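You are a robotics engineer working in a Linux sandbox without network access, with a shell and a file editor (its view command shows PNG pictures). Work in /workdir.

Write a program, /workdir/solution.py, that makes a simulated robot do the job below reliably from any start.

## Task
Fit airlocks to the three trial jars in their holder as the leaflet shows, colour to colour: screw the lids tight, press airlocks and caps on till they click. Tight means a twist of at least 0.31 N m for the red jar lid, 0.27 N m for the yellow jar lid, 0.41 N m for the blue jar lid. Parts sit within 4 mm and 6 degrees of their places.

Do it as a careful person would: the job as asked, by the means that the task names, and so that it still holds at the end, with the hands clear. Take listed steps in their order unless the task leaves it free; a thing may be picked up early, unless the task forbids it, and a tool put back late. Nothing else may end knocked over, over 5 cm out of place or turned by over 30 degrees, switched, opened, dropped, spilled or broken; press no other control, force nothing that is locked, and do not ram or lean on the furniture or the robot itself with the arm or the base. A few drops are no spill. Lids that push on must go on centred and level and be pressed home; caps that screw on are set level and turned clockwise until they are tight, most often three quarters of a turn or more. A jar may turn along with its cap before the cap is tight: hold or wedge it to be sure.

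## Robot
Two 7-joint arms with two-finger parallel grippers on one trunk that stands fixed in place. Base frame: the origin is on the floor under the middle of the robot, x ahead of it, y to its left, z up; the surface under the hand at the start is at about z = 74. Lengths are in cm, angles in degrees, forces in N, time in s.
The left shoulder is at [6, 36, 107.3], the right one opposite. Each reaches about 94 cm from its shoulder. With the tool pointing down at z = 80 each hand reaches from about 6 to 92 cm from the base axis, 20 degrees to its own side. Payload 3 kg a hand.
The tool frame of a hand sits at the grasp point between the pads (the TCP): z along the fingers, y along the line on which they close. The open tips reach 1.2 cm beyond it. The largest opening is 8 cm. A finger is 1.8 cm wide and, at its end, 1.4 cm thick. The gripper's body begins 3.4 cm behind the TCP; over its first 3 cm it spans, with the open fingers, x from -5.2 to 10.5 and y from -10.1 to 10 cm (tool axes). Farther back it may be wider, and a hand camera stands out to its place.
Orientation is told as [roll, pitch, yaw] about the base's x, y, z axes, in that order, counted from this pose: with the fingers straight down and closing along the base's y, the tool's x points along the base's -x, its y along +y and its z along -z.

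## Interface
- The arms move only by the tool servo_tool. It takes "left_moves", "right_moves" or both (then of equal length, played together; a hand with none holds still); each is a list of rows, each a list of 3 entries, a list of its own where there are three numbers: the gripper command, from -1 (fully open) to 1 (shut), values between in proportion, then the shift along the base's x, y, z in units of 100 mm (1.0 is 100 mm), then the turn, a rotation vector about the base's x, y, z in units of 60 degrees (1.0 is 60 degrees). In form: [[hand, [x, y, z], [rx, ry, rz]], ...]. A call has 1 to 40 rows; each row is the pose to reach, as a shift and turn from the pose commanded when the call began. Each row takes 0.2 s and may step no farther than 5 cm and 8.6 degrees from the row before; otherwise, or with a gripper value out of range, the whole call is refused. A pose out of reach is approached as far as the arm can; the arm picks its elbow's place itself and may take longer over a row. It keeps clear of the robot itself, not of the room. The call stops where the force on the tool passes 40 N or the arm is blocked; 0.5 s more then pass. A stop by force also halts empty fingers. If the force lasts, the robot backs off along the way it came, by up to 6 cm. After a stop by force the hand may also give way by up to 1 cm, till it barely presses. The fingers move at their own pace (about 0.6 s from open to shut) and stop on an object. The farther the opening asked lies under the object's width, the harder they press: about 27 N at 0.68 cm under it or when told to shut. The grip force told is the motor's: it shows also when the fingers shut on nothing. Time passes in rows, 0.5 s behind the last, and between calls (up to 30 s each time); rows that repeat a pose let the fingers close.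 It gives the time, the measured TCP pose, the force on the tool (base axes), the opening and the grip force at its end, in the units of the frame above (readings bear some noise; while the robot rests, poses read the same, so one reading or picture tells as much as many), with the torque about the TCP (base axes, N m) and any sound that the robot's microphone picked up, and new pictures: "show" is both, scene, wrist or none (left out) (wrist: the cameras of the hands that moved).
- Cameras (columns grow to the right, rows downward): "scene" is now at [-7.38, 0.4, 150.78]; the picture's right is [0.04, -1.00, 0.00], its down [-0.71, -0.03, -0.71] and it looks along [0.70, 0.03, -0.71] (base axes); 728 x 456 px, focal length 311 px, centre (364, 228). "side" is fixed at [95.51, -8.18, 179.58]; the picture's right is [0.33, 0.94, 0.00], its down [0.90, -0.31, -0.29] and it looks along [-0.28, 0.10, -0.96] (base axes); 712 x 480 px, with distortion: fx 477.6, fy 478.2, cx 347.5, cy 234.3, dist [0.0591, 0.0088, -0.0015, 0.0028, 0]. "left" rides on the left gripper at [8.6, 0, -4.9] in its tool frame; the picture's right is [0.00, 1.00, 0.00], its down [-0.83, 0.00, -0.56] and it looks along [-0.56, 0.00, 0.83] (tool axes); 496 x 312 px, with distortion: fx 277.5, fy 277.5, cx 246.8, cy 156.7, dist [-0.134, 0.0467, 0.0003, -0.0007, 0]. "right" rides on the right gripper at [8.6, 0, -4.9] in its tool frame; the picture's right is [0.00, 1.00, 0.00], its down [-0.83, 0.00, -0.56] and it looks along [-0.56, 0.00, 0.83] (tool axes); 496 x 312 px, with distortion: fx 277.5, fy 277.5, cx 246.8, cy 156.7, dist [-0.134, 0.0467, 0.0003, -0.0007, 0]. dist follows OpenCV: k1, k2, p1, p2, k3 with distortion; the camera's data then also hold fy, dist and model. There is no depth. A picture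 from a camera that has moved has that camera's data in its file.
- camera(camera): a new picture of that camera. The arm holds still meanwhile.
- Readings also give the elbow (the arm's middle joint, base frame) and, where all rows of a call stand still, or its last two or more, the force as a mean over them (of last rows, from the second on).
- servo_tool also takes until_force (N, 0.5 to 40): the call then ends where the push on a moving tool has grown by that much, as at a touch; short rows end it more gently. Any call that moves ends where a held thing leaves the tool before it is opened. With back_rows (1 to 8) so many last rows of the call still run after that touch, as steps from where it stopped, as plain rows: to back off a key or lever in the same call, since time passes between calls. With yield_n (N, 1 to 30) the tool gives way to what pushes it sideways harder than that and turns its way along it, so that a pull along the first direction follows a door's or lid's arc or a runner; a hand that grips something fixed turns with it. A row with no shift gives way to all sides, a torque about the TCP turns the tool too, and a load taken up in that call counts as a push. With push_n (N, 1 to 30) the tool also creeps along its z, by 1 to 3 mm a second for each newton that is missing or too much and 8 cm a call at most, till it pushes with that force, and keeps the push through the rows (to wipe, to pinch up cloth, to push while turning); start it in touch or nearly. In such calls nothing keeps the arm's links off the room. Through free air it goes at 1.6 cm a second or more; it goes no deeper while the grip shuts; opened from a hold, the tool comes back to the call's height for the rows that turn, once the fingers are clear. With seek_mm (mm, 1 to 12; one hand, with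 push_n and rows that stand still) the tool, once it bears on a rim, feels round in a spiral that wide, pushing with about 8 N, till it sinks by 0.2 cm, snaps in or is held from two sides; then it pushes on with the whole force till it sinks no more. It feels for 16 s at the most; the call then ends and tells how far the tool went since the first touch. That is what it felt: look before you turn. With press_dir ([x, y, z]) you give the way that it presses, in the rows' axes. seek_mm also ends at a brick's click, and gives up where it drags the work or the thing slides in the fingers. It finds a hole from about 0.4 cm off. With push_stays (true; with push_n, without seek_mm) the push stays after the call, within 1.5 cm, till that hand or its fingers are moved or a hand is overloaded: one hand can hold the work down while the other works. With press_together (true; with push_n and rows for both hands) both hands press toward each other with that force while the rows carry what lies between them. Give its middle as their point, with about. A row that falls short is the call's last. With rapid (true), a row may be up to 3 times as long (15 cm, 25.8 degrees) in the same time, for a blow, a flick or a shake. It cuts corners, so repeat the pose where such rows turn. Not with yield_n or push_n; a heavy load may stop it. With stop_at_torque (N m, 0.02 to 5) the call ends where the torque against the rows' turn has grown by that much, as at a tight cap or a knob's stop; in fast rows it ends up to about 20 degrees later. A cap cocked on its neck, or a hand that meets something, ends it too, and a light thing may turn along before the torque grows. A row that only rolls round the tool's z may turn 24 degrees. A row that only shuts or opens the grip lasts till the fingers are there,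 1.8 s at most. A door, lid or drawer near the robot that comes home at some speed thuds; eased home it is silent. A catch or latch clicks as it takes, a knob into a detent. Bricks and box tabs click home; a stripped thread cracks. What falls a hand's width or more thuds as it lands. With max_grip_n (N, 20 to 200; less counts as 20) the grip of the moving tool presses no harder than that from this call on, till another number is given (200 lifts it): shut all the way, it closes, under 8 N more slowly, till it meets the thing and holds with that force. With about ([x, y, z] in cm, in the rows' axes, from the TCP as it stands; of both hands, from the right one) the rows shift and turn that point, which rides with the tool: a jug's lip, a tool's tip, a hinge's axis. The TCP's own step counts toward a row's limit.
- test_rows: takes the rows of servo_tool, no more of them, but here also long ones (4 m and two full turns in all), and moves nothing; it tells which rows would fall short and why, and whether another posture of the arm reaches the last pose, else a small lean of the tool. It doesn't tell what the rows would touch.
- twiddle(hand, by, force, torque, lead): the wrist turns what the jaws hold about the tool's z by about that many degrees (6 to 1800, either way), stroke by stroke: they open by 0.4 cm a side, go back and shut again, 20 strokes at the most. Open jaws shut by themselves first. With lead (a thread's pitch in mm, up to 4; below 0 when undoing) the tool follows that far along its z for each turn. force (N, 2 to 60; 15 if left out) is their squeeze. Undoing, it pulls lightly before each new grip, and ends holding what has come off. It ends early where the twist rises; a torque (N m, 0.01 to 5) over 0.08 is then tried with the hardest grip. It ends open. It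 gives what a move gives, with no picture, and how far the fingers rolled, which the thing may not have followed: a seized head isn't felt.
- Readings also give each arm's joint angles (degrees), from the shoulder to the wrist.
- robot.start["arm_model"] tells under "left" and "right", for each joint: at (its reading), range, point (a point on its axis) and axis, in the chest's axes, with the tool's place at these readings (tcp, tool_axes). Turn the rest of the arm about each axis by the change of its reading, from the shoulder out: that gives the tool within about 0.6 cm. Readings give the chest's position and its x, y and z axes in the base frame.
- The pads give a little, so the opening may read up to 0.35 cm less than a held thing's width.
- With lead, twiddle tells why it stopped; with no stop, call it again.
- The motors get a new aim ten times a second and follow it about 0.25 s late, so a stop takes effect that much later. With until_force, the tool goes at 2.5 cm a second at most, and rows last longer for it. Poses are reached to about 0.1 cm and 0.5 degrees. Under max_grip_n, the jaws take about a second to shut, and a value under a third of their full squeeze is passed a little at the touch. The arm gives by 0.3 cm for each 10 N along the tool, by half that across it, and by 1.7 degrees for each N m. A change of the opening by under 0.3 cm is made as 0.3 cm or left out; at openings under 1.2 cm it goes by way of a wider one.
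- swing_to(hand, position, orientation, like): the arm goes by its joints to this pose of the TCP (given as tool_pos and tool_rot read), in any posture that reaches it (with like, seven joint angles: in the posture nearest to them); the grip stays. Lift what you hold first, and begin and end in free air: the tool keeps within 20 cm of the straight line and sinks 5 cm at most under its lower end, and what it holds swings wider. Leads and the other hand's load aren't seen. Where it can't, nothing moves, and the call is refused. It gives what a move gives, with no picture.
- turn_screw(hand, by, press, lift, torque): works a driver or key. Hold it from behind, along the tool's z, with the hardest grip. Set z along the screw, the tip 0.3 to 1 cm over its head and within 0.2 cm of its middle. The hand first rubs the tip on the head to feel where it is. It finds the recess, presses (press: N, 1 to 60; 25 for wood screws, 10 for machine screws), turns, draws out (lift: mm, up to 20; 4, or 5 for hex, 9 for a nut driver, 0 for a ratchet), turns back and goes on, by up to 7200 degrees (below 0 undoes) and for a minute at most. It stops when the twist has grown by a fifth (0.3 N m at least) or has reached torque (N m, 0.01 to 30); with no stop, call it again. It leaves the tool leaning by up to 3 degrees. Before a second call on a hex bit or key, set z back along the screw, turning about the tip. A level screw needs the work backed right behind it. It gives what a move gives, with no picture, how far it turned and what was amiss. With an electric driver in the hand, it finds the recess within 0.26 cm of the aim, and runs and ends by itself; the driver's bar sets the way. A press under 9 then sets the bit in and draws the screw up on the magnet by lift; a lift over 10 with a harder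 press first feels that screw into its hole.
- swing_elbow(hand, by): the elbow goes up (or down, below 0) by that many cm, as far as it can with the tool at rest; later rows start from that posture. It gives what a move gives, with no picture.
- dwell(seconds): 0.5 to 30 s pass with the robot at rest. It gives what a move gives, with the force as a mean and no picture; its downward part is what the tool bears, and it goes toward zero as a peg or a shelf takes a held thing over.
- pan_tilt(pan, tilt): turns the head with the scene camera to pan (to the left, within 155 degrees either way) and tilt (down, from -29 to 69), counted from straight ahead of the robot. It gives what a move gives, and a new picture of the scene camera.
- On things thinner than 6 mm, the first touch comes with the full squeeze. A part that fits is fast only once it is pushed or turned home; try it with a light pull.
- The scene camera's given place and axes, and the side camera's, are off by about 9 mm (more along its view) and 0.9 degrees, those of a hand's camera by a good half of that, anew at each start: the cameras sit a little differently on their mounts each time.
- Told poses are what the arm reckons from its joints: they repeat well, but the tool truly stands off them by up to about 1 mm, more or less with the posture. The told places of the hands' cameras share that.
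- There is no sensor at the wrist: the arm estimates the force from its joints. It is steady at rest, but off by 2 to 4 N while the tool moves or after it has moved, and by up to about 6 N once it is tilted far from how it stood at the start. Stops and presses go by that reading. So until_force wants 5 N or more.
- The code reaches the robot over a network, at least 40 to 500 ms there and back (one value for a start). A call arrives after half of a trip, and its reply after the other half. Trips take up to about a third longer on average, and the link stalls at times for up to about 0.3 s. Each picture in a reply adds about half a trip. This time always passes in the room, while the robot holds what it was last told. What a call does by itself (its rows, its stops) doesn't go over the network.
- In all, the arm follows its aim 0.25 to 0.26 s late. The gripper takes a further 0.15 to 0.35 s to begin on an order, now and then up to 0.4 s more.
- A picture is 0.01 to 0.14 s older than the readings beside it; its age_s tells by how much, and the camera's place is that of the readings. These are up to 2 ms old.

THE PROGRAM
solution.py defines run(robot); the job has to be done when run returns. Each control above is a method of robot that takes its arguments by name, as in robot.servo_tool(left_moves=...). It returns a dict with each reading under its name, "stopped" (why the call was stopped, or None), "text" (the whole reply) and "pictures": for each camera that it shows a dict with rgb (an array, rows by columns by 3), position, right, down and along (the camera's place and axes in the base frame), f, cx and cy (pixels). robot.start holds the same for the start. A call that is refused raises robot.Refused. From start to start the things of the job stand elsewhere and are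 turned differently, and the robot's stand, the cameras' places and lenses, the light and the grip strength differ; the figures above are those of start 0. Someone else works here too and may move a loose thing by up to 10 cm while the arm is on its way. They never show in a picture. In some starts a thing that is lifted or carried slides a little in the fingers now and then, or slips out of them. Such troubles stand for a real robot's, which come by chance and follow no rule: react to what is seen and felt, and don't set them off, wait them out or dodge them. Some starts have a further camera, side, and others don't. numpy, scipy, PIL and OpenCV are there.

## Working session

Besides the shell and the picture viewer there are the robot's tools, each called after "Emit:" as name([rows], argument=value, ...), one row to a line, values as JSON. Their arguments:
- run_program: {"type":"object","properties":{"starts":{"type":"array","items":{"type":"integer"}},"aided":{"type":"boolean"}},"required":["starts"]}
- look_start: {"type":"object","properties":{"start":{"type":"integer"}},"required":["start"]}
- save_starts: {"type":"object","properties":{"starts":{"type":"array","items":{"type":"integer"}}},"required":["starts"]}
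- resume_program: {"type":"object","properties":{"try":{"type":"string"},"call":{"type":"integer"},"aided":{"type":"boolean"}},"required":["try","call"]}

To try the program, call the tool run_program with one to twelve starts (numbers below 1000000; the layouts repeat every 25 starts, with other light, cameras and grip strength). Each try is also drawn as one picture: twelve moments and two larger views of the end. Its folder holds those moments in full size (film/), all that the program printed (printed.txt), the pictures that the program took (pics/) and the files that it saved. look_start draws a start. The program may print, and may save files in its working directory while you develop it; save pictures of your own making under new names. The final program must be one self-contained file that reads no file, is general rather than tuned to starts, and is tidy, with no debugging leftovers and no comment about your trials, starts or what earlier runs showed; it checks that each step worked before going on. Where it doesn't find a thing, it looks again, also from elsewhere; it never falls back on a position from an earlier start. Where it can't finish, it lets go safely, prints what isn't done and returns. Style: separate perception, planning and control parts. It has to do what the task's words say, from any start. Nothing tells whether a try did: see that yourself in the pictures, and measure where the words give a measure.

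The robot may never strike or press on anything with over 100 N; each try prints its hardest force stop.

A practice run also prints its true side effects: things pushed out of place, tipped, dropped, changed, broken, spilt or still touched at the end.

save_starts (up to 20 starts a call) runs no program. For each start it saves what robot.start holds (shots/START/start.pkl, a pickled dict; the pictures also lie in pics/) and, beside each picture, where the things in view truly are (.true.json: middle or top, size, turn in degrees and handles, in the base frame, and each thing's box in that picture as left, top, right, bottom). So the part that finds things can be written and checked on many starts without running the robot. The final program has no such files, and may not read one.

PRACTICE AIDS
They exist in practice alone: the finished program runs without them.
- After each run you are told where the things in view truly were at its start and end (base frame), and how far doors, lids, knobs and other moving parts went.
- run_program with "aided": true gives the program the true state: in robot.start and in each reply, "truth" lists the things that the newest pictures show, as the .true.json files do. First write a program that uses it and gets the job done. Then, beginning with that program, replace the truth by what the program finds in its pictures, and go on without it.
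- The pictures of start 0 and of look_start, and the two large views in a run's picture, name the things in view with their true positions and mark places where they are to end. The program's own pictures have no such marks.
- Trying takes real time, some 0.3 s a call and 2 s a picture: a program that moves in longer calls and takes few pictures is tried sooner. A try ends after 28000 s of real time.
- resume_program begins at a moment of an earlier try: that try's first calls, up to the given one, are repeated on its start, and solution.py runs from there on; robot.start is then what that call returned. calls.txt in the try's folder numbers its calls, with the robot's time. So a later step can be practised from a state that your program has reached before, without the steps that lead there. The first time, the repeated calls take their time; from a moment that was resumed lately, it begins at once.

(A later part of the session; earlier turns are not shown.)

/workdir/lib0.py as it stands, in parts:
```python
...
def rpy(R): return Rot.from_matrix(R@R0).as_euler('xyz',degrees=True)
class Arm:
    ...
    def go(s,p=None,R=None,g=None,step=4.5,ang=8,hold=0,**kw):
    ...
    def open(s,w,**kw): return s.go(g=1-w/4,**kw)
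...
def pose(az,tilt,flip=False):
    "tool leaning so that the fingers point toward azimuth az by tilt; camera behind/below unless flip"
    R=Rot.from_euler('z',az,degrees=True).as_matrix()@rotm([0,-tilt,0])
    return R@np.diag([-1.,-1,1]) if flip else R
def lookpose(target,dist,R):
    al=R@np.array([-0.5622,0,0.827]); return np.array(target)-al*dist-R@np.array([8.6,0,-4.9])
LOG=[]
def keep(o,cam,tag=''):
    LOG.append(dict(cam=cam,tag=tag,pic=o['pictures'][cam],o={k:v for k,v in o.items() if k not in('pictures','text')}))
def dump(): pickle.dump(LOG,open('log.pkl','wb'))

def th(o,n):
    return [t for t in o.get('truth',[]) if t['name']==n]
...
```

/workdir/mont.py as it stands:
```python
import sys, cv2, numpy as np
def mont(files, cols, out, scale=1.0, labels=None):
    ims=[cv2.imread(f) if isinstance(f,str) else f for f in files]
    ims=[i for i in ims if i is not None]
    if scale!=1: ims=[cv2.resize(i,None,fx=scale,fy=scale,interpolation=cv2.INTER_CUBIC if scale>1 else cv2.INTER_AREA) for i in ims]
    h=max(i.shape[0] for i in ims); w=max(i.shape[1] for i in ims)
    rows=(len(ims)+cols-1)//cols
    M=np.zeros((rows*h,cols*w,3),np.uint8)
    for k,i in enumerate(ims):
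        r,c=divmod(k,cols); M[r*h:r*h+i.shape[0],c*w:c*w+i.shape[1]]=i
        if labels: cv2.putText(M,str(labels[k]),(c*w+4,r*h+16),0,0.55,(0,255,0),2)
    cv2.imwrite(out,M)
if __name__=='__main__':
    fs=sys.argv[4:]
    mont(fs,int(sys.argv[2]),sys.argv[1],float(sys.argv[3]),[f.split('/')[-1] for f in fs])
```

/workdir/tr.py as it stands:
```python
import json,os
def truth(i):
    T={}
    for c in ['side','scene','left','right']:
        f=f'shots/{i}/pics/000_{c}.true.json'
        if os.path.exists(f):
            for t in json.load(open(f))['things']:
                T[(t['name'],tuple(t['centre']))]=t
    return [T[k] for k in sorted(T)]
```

```bash
cd /workdir
cat > kin.py <<'E'
class Kinematics:
    """Forward and inverse kinematics of one arm, for many poses at once."""

    def __init__(self, start, side):
        model = start["arm_model"][side]
        chest = np.array(start["chest position"], float)
        axes = np.array(start["chest axes"], float).T
        self.zero = np.radians(model["at"])
        self.low, self.high = np.radians(model["range"]).T
        self.points = np.array(model["point"]) @ axes.T + chest
        self.axes = unit(np.array(model["axis"]) @ axes.T)
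        self.tcp = axes @ model["tcp"] + chest
        self.tool = orthonormal(axes @ np.array(model["tool_axes"]).T)
        self.cross = [np.cross(np.eye(3), a) for a in self.axes]

    def forward(self, q):
        """TCP, tool axes, and each joint's point and axis for joint angles q (n x 7)."""
        turn = np.atleast_2d(q) - self.zero
        rot = np.tile(np.eye(3), (len(turn), 1, 1))
        shift = np.zeros((len(turn), 3))
        points, axes = [], []
        for k, (point, axis, cross) in enumerate(zip(self.points, self.axes, self.cross)):
            points.append(rot @ point + shift)
            axes.append(rot @ axis)
            angle = turn[:, k, None, None]
            rot = rot @ (np.eye(3) + np.sin(angle) * cross + (1 - np.cos(angle)) * (cross @ cross))
            shift = points[-1] - rot @ point
        return rot @ self.tcp + shift, rot @ self.tool, np.stack(points, 1), np.stack(axes, 1)

    def margin(self, q):
        """Degrees left to the nearest joint stop."""
        return np.degrees(np.minimum(q - self.low, self.high - q).min(-1))

    def strain(self, q):
        """How awkward a posture is: joints near their stops, the elbow swung far out."""
        room = np.degrees(np.minimum(q - self.low, self.high - q))
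        return (np.clip(1 - room / 35, 0, None) ** 2).sum(-1) + 0.12 * q[..., 2] ** 2

    def track(self, q, pos, rot, steps=30, relax=True):
        """Joint angles near q that reach the poses, and whether they do."""
        q = np.array(q, float)
        for step in range(steps + 1):
            tcp, tool, points, axes = self.forward(q)
            error = np.c_[(pos - tcp) / 30, Rot.from_matrix(rot @ tool.transpose(0, 2, 1)).as_rotvec()]
            if step == steps:
                break
            jac = np.concatenate([np.cross(axes, tcp[:, None] - points) / 30, axes], 2)
            inverse = jac @ np.linalg.inv(jac.transpose(0, 2, 1) @ jac + 2e-3 * np.eye(6))
            move = (inverse @ error[..., None])[..., 0]
            if relax and step < steps - 5:
                zone = np.radians(35)
                ease = np.clip(1 - (q - self.low) / zone, 0, None) - np.clip(1 - (self.high - q) / zone, 0, None)
                ease[:, 2] -= 0.08 * q[:, 2]
                move += 0.6 * (ease - (inverse @ (jac.transpose(0, 2, 1) @ ease[..., None]))[..., 0])
            move *= np.minimum(1, 0.5 / (np.abs(move).max(1, keepdims=True) + 1e-9))
            q = np.clip(q + move, self.low + 0.02, self.high - 0.02)
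        return q, (np.linalg.norm(error[:, :3], axis=1) < 0.005) & (np.linalg.norm(error[:, 3:], axis=1) < 0.01)

    def solve(self, pos, rot):
        """The easiest posture for each pose, and its strain (infinite where out of reach)."""
        pos, rot = np.reshape(pos, (-1, 3)), np.reshape(rot, (-1, 3, 3))
        seeds = np.radians([[20, 30, 0, 95, 0, 55, roll] for roll in (-160, -45, 70)])
        n = len(pos)
        q, reached = self.track(np.repeat(seeds, n, 0), np.tile(pos, (3, 1)), np.tile(rot, (3, 1, 1)))
        strain = np.where(reached, self.strain(q), np.inf).reshape(3, n)
        best = strain.argmin(0)
        return q.reshape(3, n, 7)[best, np.arange(n)], strain[best, np.arange(n)]
E
cat > kt.py <<'E'
from lib0 import *
def unit(v): v=np.asarray(v,float); return v/np.linalg.norm(v,axis=-1,keepdims=True)
def orthonormal(m): u,_,vt=np.linalg.svd(m); return u@vt
exec(open('kin.py').read())
st=pickle.load(open('shots/0/start.pkl','rb'))
K={s:Kinematics(st,s) for s in('left','right')}
E
cat > t1.py <<'E'
from kt import *
import time
print(K['right'].forward(np.radians([58.2, 63.0, -55.1, 43.4, 39.4, 107.3, -22.3]))[0], K['left'].forward(np.radians([56.6, -24.1, -39.2, 136.0, 48.7, 53.9, -99.6]))[0])
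k=K['right']
for hx,hy in((59,-9),(64,1),(69,6)):
  print('holder',hx,hy)
  for name,(dx,dy,z,az,tilt,d) in dict(C1=(0,0,78.6,0,-15,30),C2=(0,0,78.6,70,10,30),C3=(0,0,78.6,150,-25,30),C4=(0,0,78.6,-60,-10,28),S1=(-3,-28,75,0,-10,36),S2=(20,-27,75,0,0,36),S3=(18,-24,75,90,-5,33),S4=(14,-30,75,170,-28,33),S5=(15,-6,75,0,-5,33)).items():
    R=pose(az,tilt); p=lookpose([hx+dx,hy+dy,z],d,R); q,s=k.solve(p,R); print(' ',name,p.round(0),np.degrees(q[0]).round(0),s.round(2))
for y in(-18,0,18):
 for tilt in (45,70,90):
  for flip in (False,True):
    R=pose(0,tilt,not flip); q,s=k.solve([64.7,y,92],R); print(y,tilt,'camera up' if R[2,0]>0 else 'camera down',np.degrees(q[0]).round(0),s.round(2))
t=time.time(); k.solve(np.tile([64.7,0,92],(300,1)),np.tile(R,(300,1,1))); print(time.time()-t)
E
python3 t1.py
```

```text
[[ 63.3136497    5.3685567  100.04707106]] [[ 50.00166926  13.0763349  116.31785436]]
holder 59 -9
  C1 [ 56.  -9. 100.] [ 30.  15.  -4. 107.   8.  71.  23.] [0.]
  C2 [ 55. -20.  97.] [ 15.   0.   2. 136.  13.  38. -63.] [0.]
  C3 [ 58.  -9. 100.] [ 29.   7.   3. 123. -34.  42. -94.] [0.]
  C4 [57. -6. 98.] [ 26.  14.   3. 115.  12.  52.  81.] [0.]
  S1 [ 49. -37. 102.] [  0. -11.  -1. 138.  -1.  63.  -1.] [0.]
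  S2 [ 67. -36. 100.] [ -1.  15.   1. 109.  -0.  55.   0.] [0.]
  S3 [ 77. -41.  98.] [ -1.  34.  -2.  84.  -4.  63. -91.] [0.]
  S4 [ 71. -39.  99.] [  -6.   14.    3.  122.  -14.   16. -160.] [0.]
  S5 [ 66. -15.  98.] [ 15.  23.   5. 100.  -0.  62.  19.] [0.]
holder 64 1
  C1 [ 61.   1. 100.] [34. 32. -3. 81.  9. 80. 28.] [0.]
  C2 [ 60. -10.  97.] [ 21.  13.   3. 120.  10.  41. -53.] [0.]
  C3 [ 63.   1. 100.] [ 34.  23.   4. 101. -32.  51. -93.] [0.]
  C4 [62.  4. 98.] [41. 30. -9. 91. 17. 60. 85.] [0.]
  S1 [ 54. -27. 102.] [  7.  -1.   3. 127.   2.  64.   9.] [0.]
  S2 [ 72. -26. 100.] [ 6. 25.  3. 95. -1. 60.  9.] [0.]
  S3 [ 82. -31.  98.] [  5.  46.  -1.  63.  -5.  72. -84.] [0.]
  S4 [ 76. -29.  99.] [   2.   22.    4.  109.  -23.   23. -145.] [0.]
  S5 [71. -5. 98.] [28. 39. -5. 74.  5. 72. 23.] [0.]
holder 69 6
  C1 [ 66.   6. 100.] [34. 52. -3. 48. 10. 93. 31.] [0.]
  C2 [65. -5. 97.] [ 23.  23.   3. 105.   8.  45. -49.] [0.]
  C3 [ 68.   6. 100.] [ 35.  36.   5.  80. -31.  58. -96.] [0.]
  C4 [67.  9. 98.] [ 43.  45. -13.  65.  21.  70.  86.] [0.01]
  S1 [ 59. -22. 102.] [ 10.   8.   4. 115.   2.  67.  13.] [0.]
  S2 [ 77. -21. 100.] [ 9. 37.  4. 76. -2. 67. 13.] [0.]
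  S3 [ 87. -26.  98.] [  9.  79.  -6.   7.   1.  97. -83.] [inf]
  S4 [ 81. -24.  99.] [   5.   31.    6.   94.  -24.   30. -142.] [0.]
  S5 [76.  0. 98.] [   9.   75.   73.   30.  -65.   98. -208.] [inf]
-18 45 camera up [  24.   19.  -12.  120. -118.    7.  -50.] [0.]
-18 45 camera down [ 58.  27. -36. 136.  18. -20.  12.] [0.44]
-18 70 camera up [  31.   18.  -11.  130. -150.   39.  -14.] [0.37]
-18 70 camera down [  59.   23.  -39.  128. -151.   34. -183.] [0.53]
-18 90 camera up [  70.   32.  -45.  134. -147.   60.    7.] [0.35]
-18 90 camera down [  73.   34.  -47.  134. -147.   59. -171.] [0.34]
0 45 camera up [ 37.  27.  -7. 111. -84.  19. -72.] [0.]
0 45 camera down [ 75.  38. -49. 116. -43.   1.  85.] [0.09]
0 70 camera up [  50.   29.  -14.  113. -122.   38.  -29.] [0.01]
0 70 camera down [  94.   60.  -69.  105. -120.    5. -177.] [0.18]
0 90 camera up [  59.   35.  -20.  116. -130.   61.  -15.] [0.01]
0 90 camera down [  87.   48.  -50.  114. -121.   45. -184.] [0.17]
18 45 camera up [ 46.  44.  -1.  83. -63.  34. -86.] [0.]
18 45 camera down [ 61.  46. -21.  85. -44.  26.  86.] [0.02]
18 70 camera up [ 57.  46. -11.  86. -97.  42. -50.] [0.]
18 70 camera down [ 97.  79. -70.  93.  -8.   7.  90.] [0.39]
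18 90 camera up [  64.   51.  -16.   86. -111.   58.  -34.] [0.01]
18 90 camera down [  81.   59.  -41.   85.  -96.   45. -208.] [inf]
0.3000938892364502
```

```bash
cd /workdir; cat > ex1.py <<'E'
import time
def unit(v): v=np.asarray(v,float); return v/np.linalg.norm(v,axis=-1,keepdims=True)
def orthonormal(m): u,_,vt=np.linalg.svd(m); return u@vt
def run(robot):
    t0=time.time()
    o=robot.start; h=th(o,'jar holder')
    hx,hy=h[0]['centre'][:2] if h else np.array(th(o,'straining cloth')[0]['centre'][:2])+[-3,51]
    V=[(0,0,78.6,-60,-10,29),(0,0,78.6,0,-15,30),(15,-6,75,0,3,35),(0,0,78.6,70,10,31),(0,0,78.6,150,-25,31),(14,-30,75,170,-28,34),(18,-24,75,65,8,35),(20,-27,75,0,0,36),(-3,-28,75,0,-10,36)]
    keep(o,'scene','start')
    R=Arm(robot,'right'); R.verbose=False; R.go([48,hy-40,104])
    for side,s in(('left',-1),('right',1)):
        k=Kinematics(robot.start,side)
        for dx,dy,z,az,tilt,d in V:
            Rr=pose(s*az,tilt); p=lookpose([hx+dx,hy+s*dy,z],d,Rr); q,st=k.solve(p,Rr)
            if not np.isfinite(st[0]): print('unreach',side,dx,dy); continue
            t=o['time_s']; w=time.time()
            try: o=robot.swing_to(hand=side,position=list(p),orientation=list(rpy(Rr)),like=list(np.degrees(q[0])))
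            except robot.Refused as e: print('refused',e); continue
            w1=time.time(); o=robot.camera(camera=side); keep(o,side,'survey')
            LOG[-1]['info']=(o['time_s']-t,w1-w,time.time()-w1,np.degrees(q[0]),p)
    keep(robot.camera(camera='scene'),'scene','end')
    dump(); print('wall',time.time()-t0,o['time_s'])
E
cat lib0.py kin.py ex1.py > solution.py
```

```text
(no output)
```

Emit:
run_program(starts=[0,1,2,3], aided=true)

```text
start 0: the program crashed; ended at 6 s after 3 calls; force stops 0; side effects: none; picture: runs/012_start0/film.png
truly, at the start (base frame, cm): red trial jar middle [73.8, 16.3, 80.4], turned 172.0 degrees; white float middle [84.0, -11.3, 75.1], turned -92.0 degrees; yellow trial jar middle [90.6, 33.3, 76.7], turned -91.0 degrees; white float middle [76.7, -30.6, 75.1], turned 2.0 degrees; blue trial jar middle [77.5, 26.0, 80.4], turned -90.0 degrees; white float middle [72.1, -22.7, 76.6], turned 26.0 degrees; red jar lid middle [68.5, 37.9, 75.9], turned -17.0 degrees; red airlock middle [78.0, -19.0, 79.3], turned -90.0 degrees; red airlock cap middle [75.7, -9.3, 75.6], turned 15.0 degrees; yellow jar lid middle [68.5, 26.0, 75.9], turned -90.0 degrees; yellow airlock middle [94.2, -26.4, 75.7], turned -5.0 degrees; yellow airlock cap middle [62.8, -12.4, 75.6], turned 103.0 degrees; blue jar lid middle [55.6, 34.6, 75.9], turned 12.0 degrees; blue airlock middle [83.0, 5.1, 76.3], turned 15.0 degrees; blue airlock cap middle [50.5, -2.9, 74.6], turned 40.0 degrees; jar holder middle [64.0, 6.0, 76.8], turned -90.0 degrees
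truly, at the end (base frame, cm): red trial jar middle [73.8, 16.3, 80.4], turned 172.0 degrees; white float middle [84.0, -11.3, 75.1], turned -92.0 degrees; yellow trial jar middle [90.6, 33.3, 76.7], turned -91.0 degrees; white float middle [76.7, -30.6, 75.1], turned 2.0 degrees; blue trial jar middle [77.5, 26.0, 80.4], turned -90.0 degrees; white float middle [72.1, -22.7, 76.6], turned 26.0 degrees; red jar lid middle [68.5, 37.9, 75.9], turned -17.0 degrees; red airlock middle [78.0, -19.0, 79.3], turned -90.0 degrees; red airlock cap middle [75.7, -9.3, 75.6], turned 15.0 degrees; yellow jar lid middle [68.5, 26.0, 75.9], turned -90.0 degrees; yellow airlock middle [94.2, -26.4, 75.7], turned -5.0 degrees; yellow airlock cap middle [62.8, -12.4, 75.6], turned 103.0 degrees; blue jar lid middle [55.6, 34.6, 75.9], turned 12.0 degrees; blue airlock middle [83.0, 5.1, 76.3], turned 15.0 degrees; blue airlock cap middle [50.5, -2.9, 74.6], turned 40.0 degrees; jar holder middle [64.0, 6.0, 76.8], turned -90.0 degrees
Traceback (most recent call last):
  File "solution.py", line 142, in run
    LOG[-1]['info']=(o['time_s']-t,w1-w,time.time()-w1,np.degrees(q[0]),p)
                     ~^^^^^^^^^^
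KeyError: 'time_s'

start 1: the program crashed; ended at 5 s after 3 calls; force stops 0; side effects: none; picture: runs/012_start1/film.png
truly, at the start (base frame, cm): red trial jar middle [74.5, 22.1, 80.4], turned -114.0 degrees; white float middle [75.3, 12.9, 76.6], turned 106.0 degrees; yellow trial jar middle [91.9, 42.6, 76.8], turned 90.0 degrees; white float middle [71.1, -17.3, 76.6], turned 119.0 degrees; blue trial jar middle [77.5, 31.0, 80.4], turned -90.0 degrees; white float middle [69.2, -25.1, 75.0], turned -178.0 degrees; red jar lid middle [67.1, 45.4, 75.9], turned -114.0 degrees; red airlock middle [91.9, -17.7, 75.7], turned 178.0 degrees; red airlock cap middle [70.1, -8.0, 75.6], turned -107.0 degrees; yellow jar lid middle [68.5, 31.0, 75.9], turned -90.0 degrees; yellow airlock middle [77.1, -30.7, 75.7], turned 88.0 degrees; yellow airlock cap middle [51.6, 4.0, 74.6], turned 162.0 degrees; blue jar lid middle [57.3, 39.4, 75.9], turned 174.0 degrees; blue airlock middle [84.4, 15.1, 75.9], turned -27.0 degrees; blue airlock cap middle [62.9, -14.6, 75.6], turned 83.0 degrees; straining cloth middle [67.0, -40.1, 76.0], its own corners [[63.6, -34.5, 74.1], [62.1, -44.5, 74.1], [69.2, -48.0, 74.1], [72.8, -30.5, 74.1]], 29% lying open
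truly, at the end (base frame, cm): red trial jar middle [74.5, 22.1, 80.4], turned -114.0 degrees; white float middle [75.3, 12.9, 76.6], turned 106.0 degrees; yellow trial jar middle [91.9, 42.6, 76.8], turned 90.0 degrees; white float middle [71.1, -17.3, 76.6], turned 119.0 degrees; blue trial jar middle [77.5, 31.0, 80.4], turned -90.0 degrees; white float middle [69.2, -25.1, 75.0], turned -178.0 degrees; red jar lid middle [67.1, 45.4, 75.9], turned -114.0 degrees; red airlock middle [91.9, -17.7, 75.7], turned 178.0 degrees; red airlock cap middle [70.1, -8.0, 75.6], turned -107.0 degrees; yellow jar lid middle [68.5, 31.0, 75.9], turned -90.0 degrees; yellow airlock middle [77.1, -30.7, 75.7], turned 88.0 degrees; yellow airlock cap middle [51.6, 4.0, 74.6], turned 162.0 degrees; blue jar lid middle [57.3, 39.4, 75.9], turned 174.0 degrees; blue airlock middle [84.4, 15.1, 75.9], turned -27.0 degrees; blue airlock cap middle [62.9, -14.6, 75.6], turned 83.0 degrees; jar holder middle [64.0, 11.0, 76.8], turned -90.0 degrees
Traceback (most recent call last):
  File "solution.py", line 142, in run
    LOG[-1]['info']=(o['time_s']-t,w1-w,time.time()-w1,np.degrees(q[0]),p)
                     ~^^^^^^^^^^
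KeyError: 'time_s'

start 2: the program crashed; ended at 5 s after 3 calls; force stops 0; side effects: none; picture: runs/012_start2/film.png
truly, at the start (base frame, cm): red trial jar middle [75.2, 2.2, 80.4], turned -97.0 degrees; white float middle [83.1, -18.7, 75.6], turned -134.0 degrees; yellow trial jar middle [87.1, 30.7, 79.4], turned 114.0 degrees; white float middle [69.5, -24.0, 76.6], turned -90.0 degrees; blue trial jar middle [76.2, 10.5, 80.4], turned -146.0 degrees; white float middle [83.4, -34.2, 75.0], turned -128.0 degrees; red jar lid middle [66.8, 30.7, 75.9], turned 66.0 degrees; red airlock middle [74.5, -24.4, 76.7], turned -178.0 degrees; red airlock cap middle [75.3, -9.5, 75.6], turned 118.0 degrees; yellow jar lid middle [70.5, 21.0, 75.9], turned 99.0 degrees; yellow airlock middle [81.4, -25.3, 76.6], turned 166.0 degrees; yellow airlock cap middle [67.3, -40.0, 74.6], turned 101.0 degrees; blue jar lid middle [57.3, 31.5, 75.9], turned -44.0 degrees; blue airlock middle [82.4, -7.8, 76.6], turned -7.0 degrees; blue airlock cap middle [60.8, -17.6, 75.6], turned 97.0 degrees; jar holder middle [64.0, 1.0, 76.8], turned -90.0 degrees
truly, at the end (base frame, cm): red trial jar middle [75.2, 2.2, 80.4], turned -97.0 degrees; white float middle [83.1, -18.7, 75.6], turned -134.0 degrees; yellow trial jar middle [87.1, 30.7, 79.4], turned 114.0 degrees; white float middle [69.5, -24.0, 76.6], turned -90.0 degrees; blue trial jar middle [76.2, 10.5, 80.4], turned -146.0 degrees; white float middle [83.4, -34.2, 75.0], turned -128.0 degrees; red jar lid middle [66.8, 30.7, 75.9], turned 66.0 degrees; red airlock middle [74.5, -24.4, 76.7], turned -178.0 degrees; red airlock cap middle [75.3, -9.5, 75.6], turned 118.0 degrees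; yellow jar lid middle [70.5, 21.0, 75.9], turned 99.0 degrees; yellow airlock middle [81.4, -25.3, 76.6], turned 166.0 degrees; yellow airlock cap middle [67.3, -40.0, 74.6], turned 101.0 degrees; blue jar lid middle [57.3, 31.5, 75.9], turned -44.0 degrees; blue airlock middle [82.4, -7.8, 76.6], turned -7.0 degrees; blue airlock cap middle [60.8, -17.6, 75.6], turned 97.0 degrees; jar holder middle [64.0, 1.0, 76.8], turned -90.0 degrees
Traceback (most recent call last):
  File "solution.py", line 142, in run
    LOG[-1]['info']=(o['time_s']-t,w1-w,time.time()-w1,np.degrees(q[0]),p)
                     ~^^^^^^^^^^
KeyError: 'time_s'

start 3: the program crashed; ended at 5 s after 3 calls; force stops 0; side effects: none; picture: runs/012_start3/film.png
truly, at the start (base frame, cm): red trial jar middle [70.8, 7.3, 80.4], turned -139.0 degrees; white float middle [67.2, -7.9, 76.6], turned 139.0 degrees; yellow trial jar middle [86.5, 38.8, 76.8], turned -86.0 degrees; white float middle [67.7, -16.7, 76.6], turned 39.0 degrees; blue trial jar middle [72.5, 23.1, 80.4], turned -33.0 degrees; white float middle [67.6, -25.1, 76.6], turned -157.0 degrees; red jar lid middle [63.5, 35.0, 75.9], turned -90.0 degrees; red airlock middle [76.4, -19.7, 76.6], turned 164.0 degrees; red airlock cap middle [74.5, -4.2, 75.6], turned -87.0 degrees; yellow jar lid middle [63.5, 26.0, 75.9], turned -90.0 degrees; yellow airlock middle [76.8, -35.1, 75.7], turned 80.0 degrees; yellow airlock cap middle [55.3, -28.9, 75.3], turned -107.0 degrees; blue jar lid middle [52.3, 33.9, 75.9], turned -49.0 degrees; blue airlock middle [80.1, -10.9, 75.6], turned 0.0 degrees; blue airlock cap middle [49.5, 1.0, 75.1], turned -12.0 degrees; jar holder middle [59.0, 6.0, 76.8],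 turned -90.0 degrees
truly, at the end (base frame, cm): red trial jar middle [70.8, 7.3, 80.4], turned -139.0 degrees; white float middle [67.2, -7.9, 76.6], turned 139.0 degrees; yellow trial jar middle [86.5, 38.8, 76.8], turned -86.0 degrees; white float middle [67.7, -16.7, 76.6], turned 39.0 degrees; blue trial jar middle [72.5, 23.1, 80.4], turned -33.0 degrees; white float middle [67.6, -25.1, 76.6], turned -157.0 degrees; red jar lid middle [63.5, 35.0, 75.9], turned -90.0 degrees; red airlock middle [76.4, -19.7, 76.6], turned 164.0 degrees; red airlock cap middle [74.5, -4.2, 75.6], turned -87.0 degrees; yellow jar lid middle [63.5, 26.0, 75.9], turned -90.0 degrees; yellow airlock middle [76.8, -35.1, 75.7], turned 80.0 degrees; yellow airlock cap middle [55.3, -28.9, 75.3], turned -107.0 degrees; blue jar lid middle [52.3, 33.9, 75.9], turned -49.0 degrees; blue airlock middle [80.1, -10.9, 75.6], turned 0.0 degrees; blue airlock cap middle [49.5, 1.0, 75.1], turned -12.0 degrees; jar holder middle [59.0, 6.0, 76.8], turned -90.0 degrees
Traceback (most recent call last):
  File "solution.py", line 142, in run
    LOG[-1]['info']=(o['time_s']-t,w1-w,time.time()-w1,np.degrees(q[0]),p)
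                     ~^^^^^^^^^^
KeyError: 'time_s'
```

```bash
cd /workdir; ls -d runs/*|tail -4; d=$(ls -d runs/*|tail -1); python3 - <<E
import pickle,numpy as np
np.set_printoptions(suppress=True,linewidth=200)
for l in pickle.load(open('$d/log.pkl','rb'))[1:10]:
    i=l['info']; print(np.round(i[:3],1),i[3].round(0),l['o'][l['cam']+'_joint angles'],(l['o'][l['cam']+'_tool_pos']-i[4]).round(2))
E
```

```text
runs/012_start0
runs/012_start1
runs/012_start2
runs/012_start3Traceback (most recent call last):
  File "<stdin>", line 3, in <module>
FileNotFoundError: [Errno 2] No such file or directory: 'runs/012_start3/log.pkl'
```

```bash
cd /workdir; python3 - <<'E'
s=open('ex1.py').read()
s=s.replace("o=robot.camera(camera=side); keep(o,side,'survey')","o['pictures']=robot.camera(camera=side)['pictures']; keep(o,side,'survey')")
open('ex1.py','w').write(s)
E
cat lib0.py kin.py ex1.py > solution.py
```

```text
(no output)
```

Emit:
run_program(starts=[0,1,2,3,5,20], aided=true)

```text
start 0: the program ran to its end; ended at 58 s after 38 calls; force stops 0; side effects: none; picture: runs/013_start0/film.png
truly, at the start (base frame, cm): red trial jar middle [73.8, 16.3, 80.4], turned 172.0 degrees; white float middle [84.0, -11.3, 75.1], turned -92.0 degrees; yellow trial jar middle [90.6, 33.3, 76.7], turned -91.0 degrees; white float middle [76.7, -30.6, 75.1], turned 2.0 degrees; blue trial jar middle [77.5, 26.0, 80.4], turned -90.0 degrees; white float middle [72.1, -22.7, 76.6], turned 26.0 degrees; red jar lid middle [68.5, 37.9, 75.9], turned -17.0 degrees; red airlock middle [78.0, -19.0, 79.3], turned -90.0 degrees; red airlock cap middle [75.7, -9.3, 75.6], turned 15.0 degrees; yellow jar lid middle [68.5, 26.0, 75.9], turned -90.0 degrees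; yellow airlock middle [94.2, -26.4, 75.7], turned -5.0 degrees; yellow airlock cap middle [62.8, -12.4, 75.6], turned 103.0 degrees; blue jar lid middle [55.6, 34.6, 75.9], turned 12.0 degrees; blue airlock middle [83.0, 5.1, 76.3], turned 15.0 degrees; blue airlock cap middle [50.5, -2.9, 74.6], turned 40.0 degrees; jar holder middle [64.0, 6.0, 76.8], turned -90.0 degrees
truly, at the end (base frame, cm): red trial jar middle [73.8, 16.3, 80.4], turned 172.0 degrees; white float middle [84.0, -11.3, 75.1], turned -92.0 degrees; yellow trial jar middle [90.6, 33.3, 76.7], turned -91.0 degrees; white float middle [76.7, -30.6, 75.1], turned 2.0 degrees; blue trial jar middle [77.5, 26.0, 80.4], turned -90.0 degrees; white float middle [72.1, -22.7, 76.6], turned 26.0 degrees; red jar lid middle [68.5, 37.9, 75.9], turned -17.0 degrees; red airlock middle [78.0, -19.0, 79.3], turned -90.0 degrees; red airlock cap middle [75.7, -9.3, 75.6], turned 15.0 degrees; yellow jar lid middle [68.5, 26.0, 75.9], turned -90.0 degrees; yellow airlock middle [94.2, -26.4, 75.7], turned -5.0 degrees; yellow airlock cap middle [62.8, -12.4, 75.6], turned 103.0 degrees; blue jar lid middle [55.6, 34.6, 75.9], turned 12.0 degrees; blue airlock middle [83.0, 5.1, 76.3], turned 15.0 degrees; blue airlock cap middle [50.5, -2.9, 74.6], turned 40.0 degrees; straining cloth middle [67.0, -45.1, 76.0], its own corners [[63.6, -39.5, 74.1], [62.1, -49.5, 74.1], [69.2, -53.0, 74.1], [72.8, -35.5, 74.1]], 29% lying open
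wall 62.06737971305847 57.2

start 1: the program ran to its end; ended at 45 s after 38 calls; force stops 0; side effects: none; picture: runs/013_start1/film.png
truly, at the start (base frame, cm): red trial jar middle [74.5, 22.1, 80.4], turned -114.0 degrees; white float middle [75.3, 12.9, 76.6], turned 106.0 degrees; yellow trial jar middle [91.9, 42.6, 76.8], turned 90.0 degrees; white float middle [71.1, -17.3, 76.6], turned 119.0 degrees; blue trial jar middle [77.5, 31.0, 80.4], turned -90.0 degrees; white float middle [69.2, -25.1, 75.0], turned -178.0 degrees; red jar lid middle [67.1, 45.4, 75.9], turned -114.0 degrees; red airlock middle [91.9, -17.7, 75.7], turned 178.0 degrees; red airlock cap middle [70.1, -8.0, 75.6], turned -107.0 degrees; yellow jar lid middle [68.5, 31.0, 75.9], turned -90.0 degrees; yellow airlock middle [77.1, -30.7, 75.7], turned 88.0 degrees; yellow airlock cap middle [51.6, 4.0, 74.6], turned 162.0 degrees; blue jar lid middle [57.3, 39.4, 75.9], turned 174.0 degrees; blue airlock middle [84.4, 15.1, 75.9], turned -27.0 degrees; blue airlock cap middle [62.9, -14.6, 75.6], turned 83.0 degrees; straining cloth middle [67.0, -40.1, 76.0], its own corners [[63.6, -34.5, 74.1], [62.1, -44.5, 74.1], [69.2, -48.0, 74.1], [72.8, -30.5, 74.1]], 29% lying open
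truly, at the end (base frame, cm): red trial jar middle [74.5, 22.1, 80.4], turned -114.0 degrees; white float middle [75.3, 12.9, 76.6], turned 106.0 degrees; yellow trial jar middle [91.9, 42.6, 76.8], turned 90.0 degrees; white float middle [71.1, -17.3, 76.6], turned 119.0 degrees; blue trial jar middle [77.5, 31.0, 80.4], turned -90.0 degrees; white float middle [69.2, -25.1, 75.0], turned -178.0 degrees; red jar lid middle [67.1, 45.4, 75.9], turned -114.0 degrees; red airlock middle [91.9, -17.7, 75.7], turned 178.0 degrees; red airlock cap middle [70.1, -8.0, 75.6], turned -107.0 degrees; yellow jar lid middle [68.5, 31.0, 75.9], turned -90.0 degrees; yellow airlock middle [77.1, -30.7, 75.7], turned 88.0 degrees; yellow airlock cap middle [51.6, 4.0, 74.6], turned 162.0 degrees; blue jar lid middle [57.3, 39.4, 75.9], turned 174.0 degrees; blue airlock middle [84.4, 15.1, 75.9], turned -27.0 degrees; blue airlock cap middle [62.9, -14.6, 75.6], turned 83.0 degrees; straining cloth middle [67.0, -40.1, 76.0], its own corners [[63.6, -34.5, 74.1], [62.1, -44.5, 74.1], [69.2, -48.0, 74.1], [72.8, -30.5, 74.1]], 29% lying open
wall 51.67689561843872 44.7

start 2: the program ran to its end; ended at 46 s after 38 calls; force stops 0; side effects: none; picture: runs/013_start2/film.png
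truly, at the start (base frame, cm): red trial jar middle [75.2, 2.2, 80.4], turned -97.0 degrees; white float middle [83.1, -18.7, 75.6], turned -134.0 degrees; yellow trial jar middle [87.1, 30.7, 79.4], turned 114.0 degrees; white float middle [69.5, -24.0, 76.6], turned -90.0 degrees; blue trial jar middle [76.2, 10.5, 80.4], turned -146.0 degrees; white float middle [83.4, -34.2, 75.0], turned -128.0 degrees; red jar lid middle [66.8, 30.7, 75.9], turned 66.0 degrees; red airlock middle [74.5, -24.4, 76.7], turned -178.0 degrees; red airlock cap middle [75.3, -9.5, 75.6], turned 118.0 degrees; yellow jar lid middle [70.5, 21.0, 75.9], turned 99.0 degrees; yellow airlock middle [81.4, -25.3, 76.6], turned 166.0 degrees; yellow airlock cap middle [67.3, -40.0, 74.6], turned 101.0 degrees; blue jar lid middle [57.3, 31.5, 75.9], turned -44.0 degrees; blue airlock middle [82.4, -7.8, 76.6], turned -7.0 degrees; blue airlock cap middle [60.8, -17.6, 75.6], turned 97.0 degrees; jar holder middle [64.0, 1.0, 76.8], turned -90.0 degrees
truly, at the end (base frame, cm): red trial jar middle [75.2, 2.2, 80.4], turned -97.0 degrees; white float middle [83.1, -18.7, 75.6], turned -134.0 degrees; yellow trial jar middle [87.1, 30.7, 79.4], turned 114.0 degrees; white float middle [69.5, -24.0, 76.6], turned -90.0 degrees; blue trial jar middle [76.2, 10.5, 80.4], turned -146.0 degrees; white float middle [83.4, -34.2, 75.0], turned -128.0 degrees; red jar lid middle [66.8, 30.7, 75.9], turned 66.0 degrees; red airlock middle [74.5, -24.4, 76.7], turned -178.0 degrees; red airlock cap middle [75.3, -9.5, 75.6], turned 118.0 degrees; yellow jar lid middle [70.5, 21.0, 75.9], turned 99.0 degrees; yellow airlock middle [81.4, -25.3, 76.6], turned 166.0 degrees; yellow airlock cap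 middle [67.3, -40.0, 74.6], turned 101.0 degrees; blue jar lid middle [57.3, 31.5, 75.9], turned -44.0 degrees; blue airlock middle [82.4, -7.8, 76.6], turned -7.0 degrees; blue airlock cap middle [60.8, -17.6, 75.6], turned 97.0 degrees; straining cloth middle [67.0, -50.1, 76.0], its own corners [[63.6, -44.5, 74.1], [62.1, -54.5, 74.1], [69.2, -58.0, 74.1], [72.8, -40.5, 74.1]], 29% lying open
wall 53.86369204521179 45.9

start 3: the program ran to its end; ended at 48 s after 38 calls; force stops 0; side effects: none; picture: runs/013_start3/film.png
truly, at the start (base frame, cm): red trial jar middle [70.8, 7.3, 80.4], turned -139.0 degrees; white float middle [67.2, -7.9, 76.6], turned 139.0 degrees; yellow trial jar middle [86.5, 38.8, 76.8], turned -86.0 degrees; white float middle [67.7, -16.7, 76.6], turned 39.0 degrees; blue trial jar middle [72.5, 23.1, 80.4], turned -33.0 degrees; white float middle [67.6, -25.1, 76.6], turned -157.0 degrees; red jar lid middle [63.5, 35.0, 75.9], turned -90.0 degrees; red airlock middle [76.4, -19.7, 76.6], turned 164.0 degrees; red airlock cap middle [74.5, -4.2, 75.6], turned -87.0 degrees; yellow jar lid middle [63.5, 26.0, 75.9], turned -90.0 degrees; yellow airlock middle [76.8, -35.1, 75.7], turned 80.0 degrees; yellow airlock cap middle [55.3, -28.9, 75.3], turned -107.0 degrees; blue jar lid middle [52.3, 33.9, 75.9], turned -49.0 degrees; blue airlock middle [80.1, -10.9, 75.6], turned 0.0 degrees; blue airlock cap middle [49.5, 1.0, 75.1], turned -12.0 degrees; jar holder middle [59.0, 6.0, 76.8], turned -90.0 degrees
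truly, at the end (base frame, cm): red trial jar middle [70.8, 7.3, 80.4], turned -139.0 degrees; white float middle [67.2, -7.9, 76.6], turned 139.0 degrees; yellow trial jar middle [86.5, 38.8, 76.8], turned -86.0 degrees; white float middle [67.7, -16.7, 76.6], turned 39.0 degrees; blue trial jar middle [72.5, 23.1, 80.4], turned -33.0 degrees; white float middle [67.6, -25.1, 76.6], turned -157.0 degrees; red jar lid middle [63.5, 35.0, 75.9], turned -90.0 degrees; red airlock middle [76.4, -19.7, 76.6], turned 164.0 degrees; red airlock cap middle [74.5, -4.2, 75.6], turned -87.0 degrees; yellow jar lid middle [63.5, 26.0, 75.9], turned -90.0 degrees; yellow airlock middle [76.8, -35.1, 75.7], turned 80.0 degrees; yellow airlock cap middle [55.3, -28.9, 75.3], turned -107.0 degrees; blue jar lid middle [52.3, 33.9, 75.9], turned -49.0 degrees; blue airlock middle [80.1, -10.9, 75.6], turned 0.0 degrees; blue airlock cap middle [49.5, 1.0, 75.1], turned -12.0 degrees; straining cloth middle [62.0, -45.1, 76.0], its own corners [[58.6, -39.5, 74.1], [57.1, -49.5, 74.1], [64.2, -53.0, 74.1], [67.8, -35.5, 74.1]], 29% lying open
wall 56.51289129257202 47.8

start 5: the program ran to its end; ended at 46 s after 38 calls; force stops 0; side effects: none; picture: runs/013_start5/film.png
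truly, at the start (base frame, cm): red trial jar middle [75.8, 1.1, 80.4], turned 25.0 degrees; white float middle [68.9, -1.7, 76.6], turned -78.0 degrees; yellow trial jar middle [81.1, 27.2, 79.4], turned 14.0 degrees; white float middle [64.0, -29.0, 76.0], turned 44.0 degrees; blue trial jar middle [75.1, 14.9, 80.4], turned -93.0 degrees; white float middle [62.6, -36.9, 76.0], turned -46.0 degrees; red jar lid middle [64.1, 29.4, 75.9], turned -11.0 degrees; red airlock middle [66.5, -32.6, 76.6], turned -93.0 degrees; red airlock cap middle [76.8, -12.3, 75.6], turned 8.0 degrees; yellow jar lid middle [65.6, 16.6, 75.9], turned 24.0 degrees; yellow airlock middle [84.5, -45.5, 75.7], turned -48.0 degrees; yellow airlock cap middle [52.4, -40.0, 74.6], turned -18.0 degrees; blue jar lid middle [48.2, 23.9, 75.4], turned -137.0 degrees; blue airlock middle [76.0, -21.1, 76.6], turned -179.0 degrees; blue airlock cap middle [61.3, -43.7, 74.6], turned 139.0 degrees; jar holder middle [59.0, -4.0, 76.8], turned -90.0 degrees
truly, at the end (base frame, cm): red trial jar middle [75.8, 1.1, 80.4], turned 25.0 degrees; white float middle [68.9, -1.7, 76.6], turned -78.0 degrees; yellow trial jar middle [81.1, 27.2, 79.4], turned 14.0 degrees; white float middle [64.0, -29.0, 76.0], turned 44.0 degrees; blue trial jar middle [75.1, 14.9, 80.4], turned -93.0 degrees; white float middle [62.6, -36.9, 76.0], turned -46.0 degrees; red jar lid middle [64.1, 29.4, 75.9], turned -11.0 degrees; red airlock middle [66.5, -32.6, 76.6], turned -93.0 degrees; red airlock cap middle [76.8, -12.3, 75.6], turned 8.0 degrees; yellow jar lid middle [65.6, 16.6, 75.9], turned 24.0 degrees; yellow airlock middle [84.5, -45.5, 75.7], turned -48.0 degrees; yellow airlock cap middle [52.4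, -40.0, 74.6], turned -18.0 degrees; blue jar lid middle [48.2, 23.9, 75.4], turned -137.0 degrees; blue airlock middle [76.0, -21.1, 76.6], turned -179.0 degrees; blue airlock cap middle [61.3, -43.7, 74.6], turned 139.0 degrees; straining cloth middle [62.0, -55.1, 76.0], its own corners [[58.6, -49.5, 74.1], [57.1, -59.5, 74.1], [64.2, -63.0, 74.1], [67.8, -45.5, 74.1]], 29% lying open
wall 55.25498032569885 45.3

start 20: the program ran to its end; ended at 44 s after 38 calls; force stops 0; side effects: none; picture: runs/013_start20/film.png
truly, at the start (base frame, cm): red trial jar middle [75.2, 3.8, 80.4], turned -20.0 degrees; white float middle [79.2, -21.2, 75.0], turned 90.0 degrees; yellow trial jar middle [79.9, 31.2, 79.4], turned -30.0 degrees; white float middle [78.9, -28.6, 75.0], turned -89.0 degrees; blue trial jar middle [76.6, 21.1, 80.4], turned 172.0 degrees; white float middle [66.3, -31.6, 76.6], turned -107.0 degrees; red jar lid middle [62.8, 34.2, 75.9], turned -134.0 degrees; red airlock middle [68.7, -23.7, 78.2], turned -139.0 degrees; red airlock cap middle [73.8, -12.5, 75.6], turned -115.0 degrees; yellow jar lid middle [66.9, 20.3, 75.9], turned -96.0 degrees; yellow airlock middle [65.7, -23.6, 76.6], turned 4.0 degrees; yellow airlock cap middle [56.8, -29.1, 75.6], turned -39.0 degrees; blue jar lid middle [55.5, 25.5, 75.9], turned -90.0 degrees; blue airlock middle [65.6, -16.9, 76.7], turned -178.0 degrees; blue airlock cap middle [62.2, -36.4, 74.6], turned 89.0 degrees; jar holder middle [59.0, 1.0, 76.8], turned -90.0 degrees
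truly, at the end (base frame, cm): red trial jar middle [75.2, 3.8, 80.4], turned -20.0 degrees; white float middle [79.2, -21.2, 75.0], turned 90.0 degrees; yellow trial jar middle [79.9, 31.2, 79.4], turned -30.0 degrees; white float middle [78.9, -28.6, 75.0], turned -89.0 degrees; blue trial jar middle [76.6, 21.1, 80.4], turned 172.0 degrees; white float middle [66.3, -31.6, 76.6], turned -107.0 degrees; red jar lid middle [62.8, 34.2, 75.9], turned -134.0 degrees; red airlock middle [68.7, -23.7, 78.2], turned -139.0 degrees; red airlock cap middle [73.8, -12.5, 75.6], turned -115.0 degrees; yellow jar lid middle [66.9, 20.3, 75.9], turned -96.0 degrees; yellow airlock middle [65.7, -23.6, 76.6], turned 4.0 degrees; yellow airlock cap middle [56.8, -29.1, 75.6], turned -39.0 degrees; blue jar lid middle [55.5, 25.5, 75.9], turned -90.0 degrees; blue airlock middle [65.6, -16.9, 76.7], turned -178.0 degrees; blue airlock cap middle [62.2, -36.4, 74.6], turned 89.0 degrees; straining cloth middle [62.0, -50.1, 76.0], its own corners [[58.6, -44.5, 74.1], [57.1, -54.5, 74.1], [64.2, -58.0, 74.1], [67.8, -40.5, 74.1]], 29% lying open
wall 53.84836935997009 44.1
```

```bash
cd /workdir; ls -ld --time-style=full-iso runs/013*/log.pkl; d=runs/013_start0; python3 - <<E
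import pickle,numpy as np
np.set_printoptions(suppress=True,linewidth=200)
for l in pickle.load(open('$d/log.pkl','rb'))[1:10]:
    i=l['info']; print(np.round(i[:3],1),i[3].round(0),l['o'][l['cam']+'_joint angles'],(l['o'][l['cam']+'_tool_pos']-i[4]).round(2))
E
```

```text
-rw-r--r-- 1 agent agent 10430781 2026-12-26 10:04:24.506796791 +0000 runs/013_start0/log.pkl
-rw-r--r-- 1 agent agent 10431032 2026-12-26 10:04:16.362796791 +0000 runs/013_start1/log.pkl
-rw-r--r-- 1 agent agent 10430781 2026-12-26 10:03:47.838796791 +0000 runs/013_start2/log.pkl
-rw-r--r-- 1 agent agent 10430781 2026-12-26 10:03:47.074796791 +0000 runs/013_start20/log.pkl
-rw-r--r-- 1 agent agent 10430781 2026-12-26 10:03:47.314796791 +0000 runs/013_start3/log.pkl
-rw-r--r-- 1 agent agent 10430781 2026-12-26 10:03:48.570796791 +0000 runs/013_start5/log.pkl
[4.8 2.4 1.2] [ 26.  23.   3. 100.  11.  58.  83.] [25.6, 22.6, 3.7, 100.4, 9.9, 57.5, 83.9] [-0.01  0.   -0.  ]
[3. 2. 1.] [30. 26. -4. 92.  8. 77. 23.] [28.8, 25.5, -2.6, 91.7, 8.0, 76.4, 23.3] [-0.03 -0.08  0.03]
[2.2 1.4 0.9] [ 18.  21.   5. 103.  -4.  53.  24.] [17.5, 21.5, 4.8, 103.2, -3.6, 52.8, 24.0] [ 0.01 -0.02 -0.03]
[3.6 2.3 1.2] [ 15.   8.   2. 126.  12.  41. -61.] [13.0, 7.8, 4.4, 125.5, 11.2, 41.3, -60.7] [0.04 0.03 0.02]
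[2.6 1.6 1.5] [ 29.  16.   3. 110. -32.  46. -97.] [27.0, 16.0, 5.4, 110.1, -32.9, 46.6, -96.6] [ 0.02 -0.09  0.  ]
[3.1 1.8 1. ] [  -5.   21.    5.  110.  -17.   22. -156.] [-6.2, 20.8, 6.6, 110.2, -17.5, 22.6, -156.0] [0.   0.06 0.  ]
[3.5 2.  1.2] [ -6.  31.  -2.  90.  10.  57. -78.] [-6.7, 31.1, -0.8, 89.8, 9.9, 56.9, -77.7] [-0.01 -0.01 -0.01]
[3.4 2.  0.9] [ 1. 24.  2. 96. -1. 60.  3.] [1.3, 23.9, 1.4, 96.5, -0.4, 59.7, 2.8] [0.01 0.04 0.03]
[2.6 1.5 1.3] [  2.  -2.   0. 128.   0.  64.   2.] [1.0, -2.7, 1.3, 128.8, 0.3, 63.5, 2.0] [-0.03  0.02 -0.07]
```

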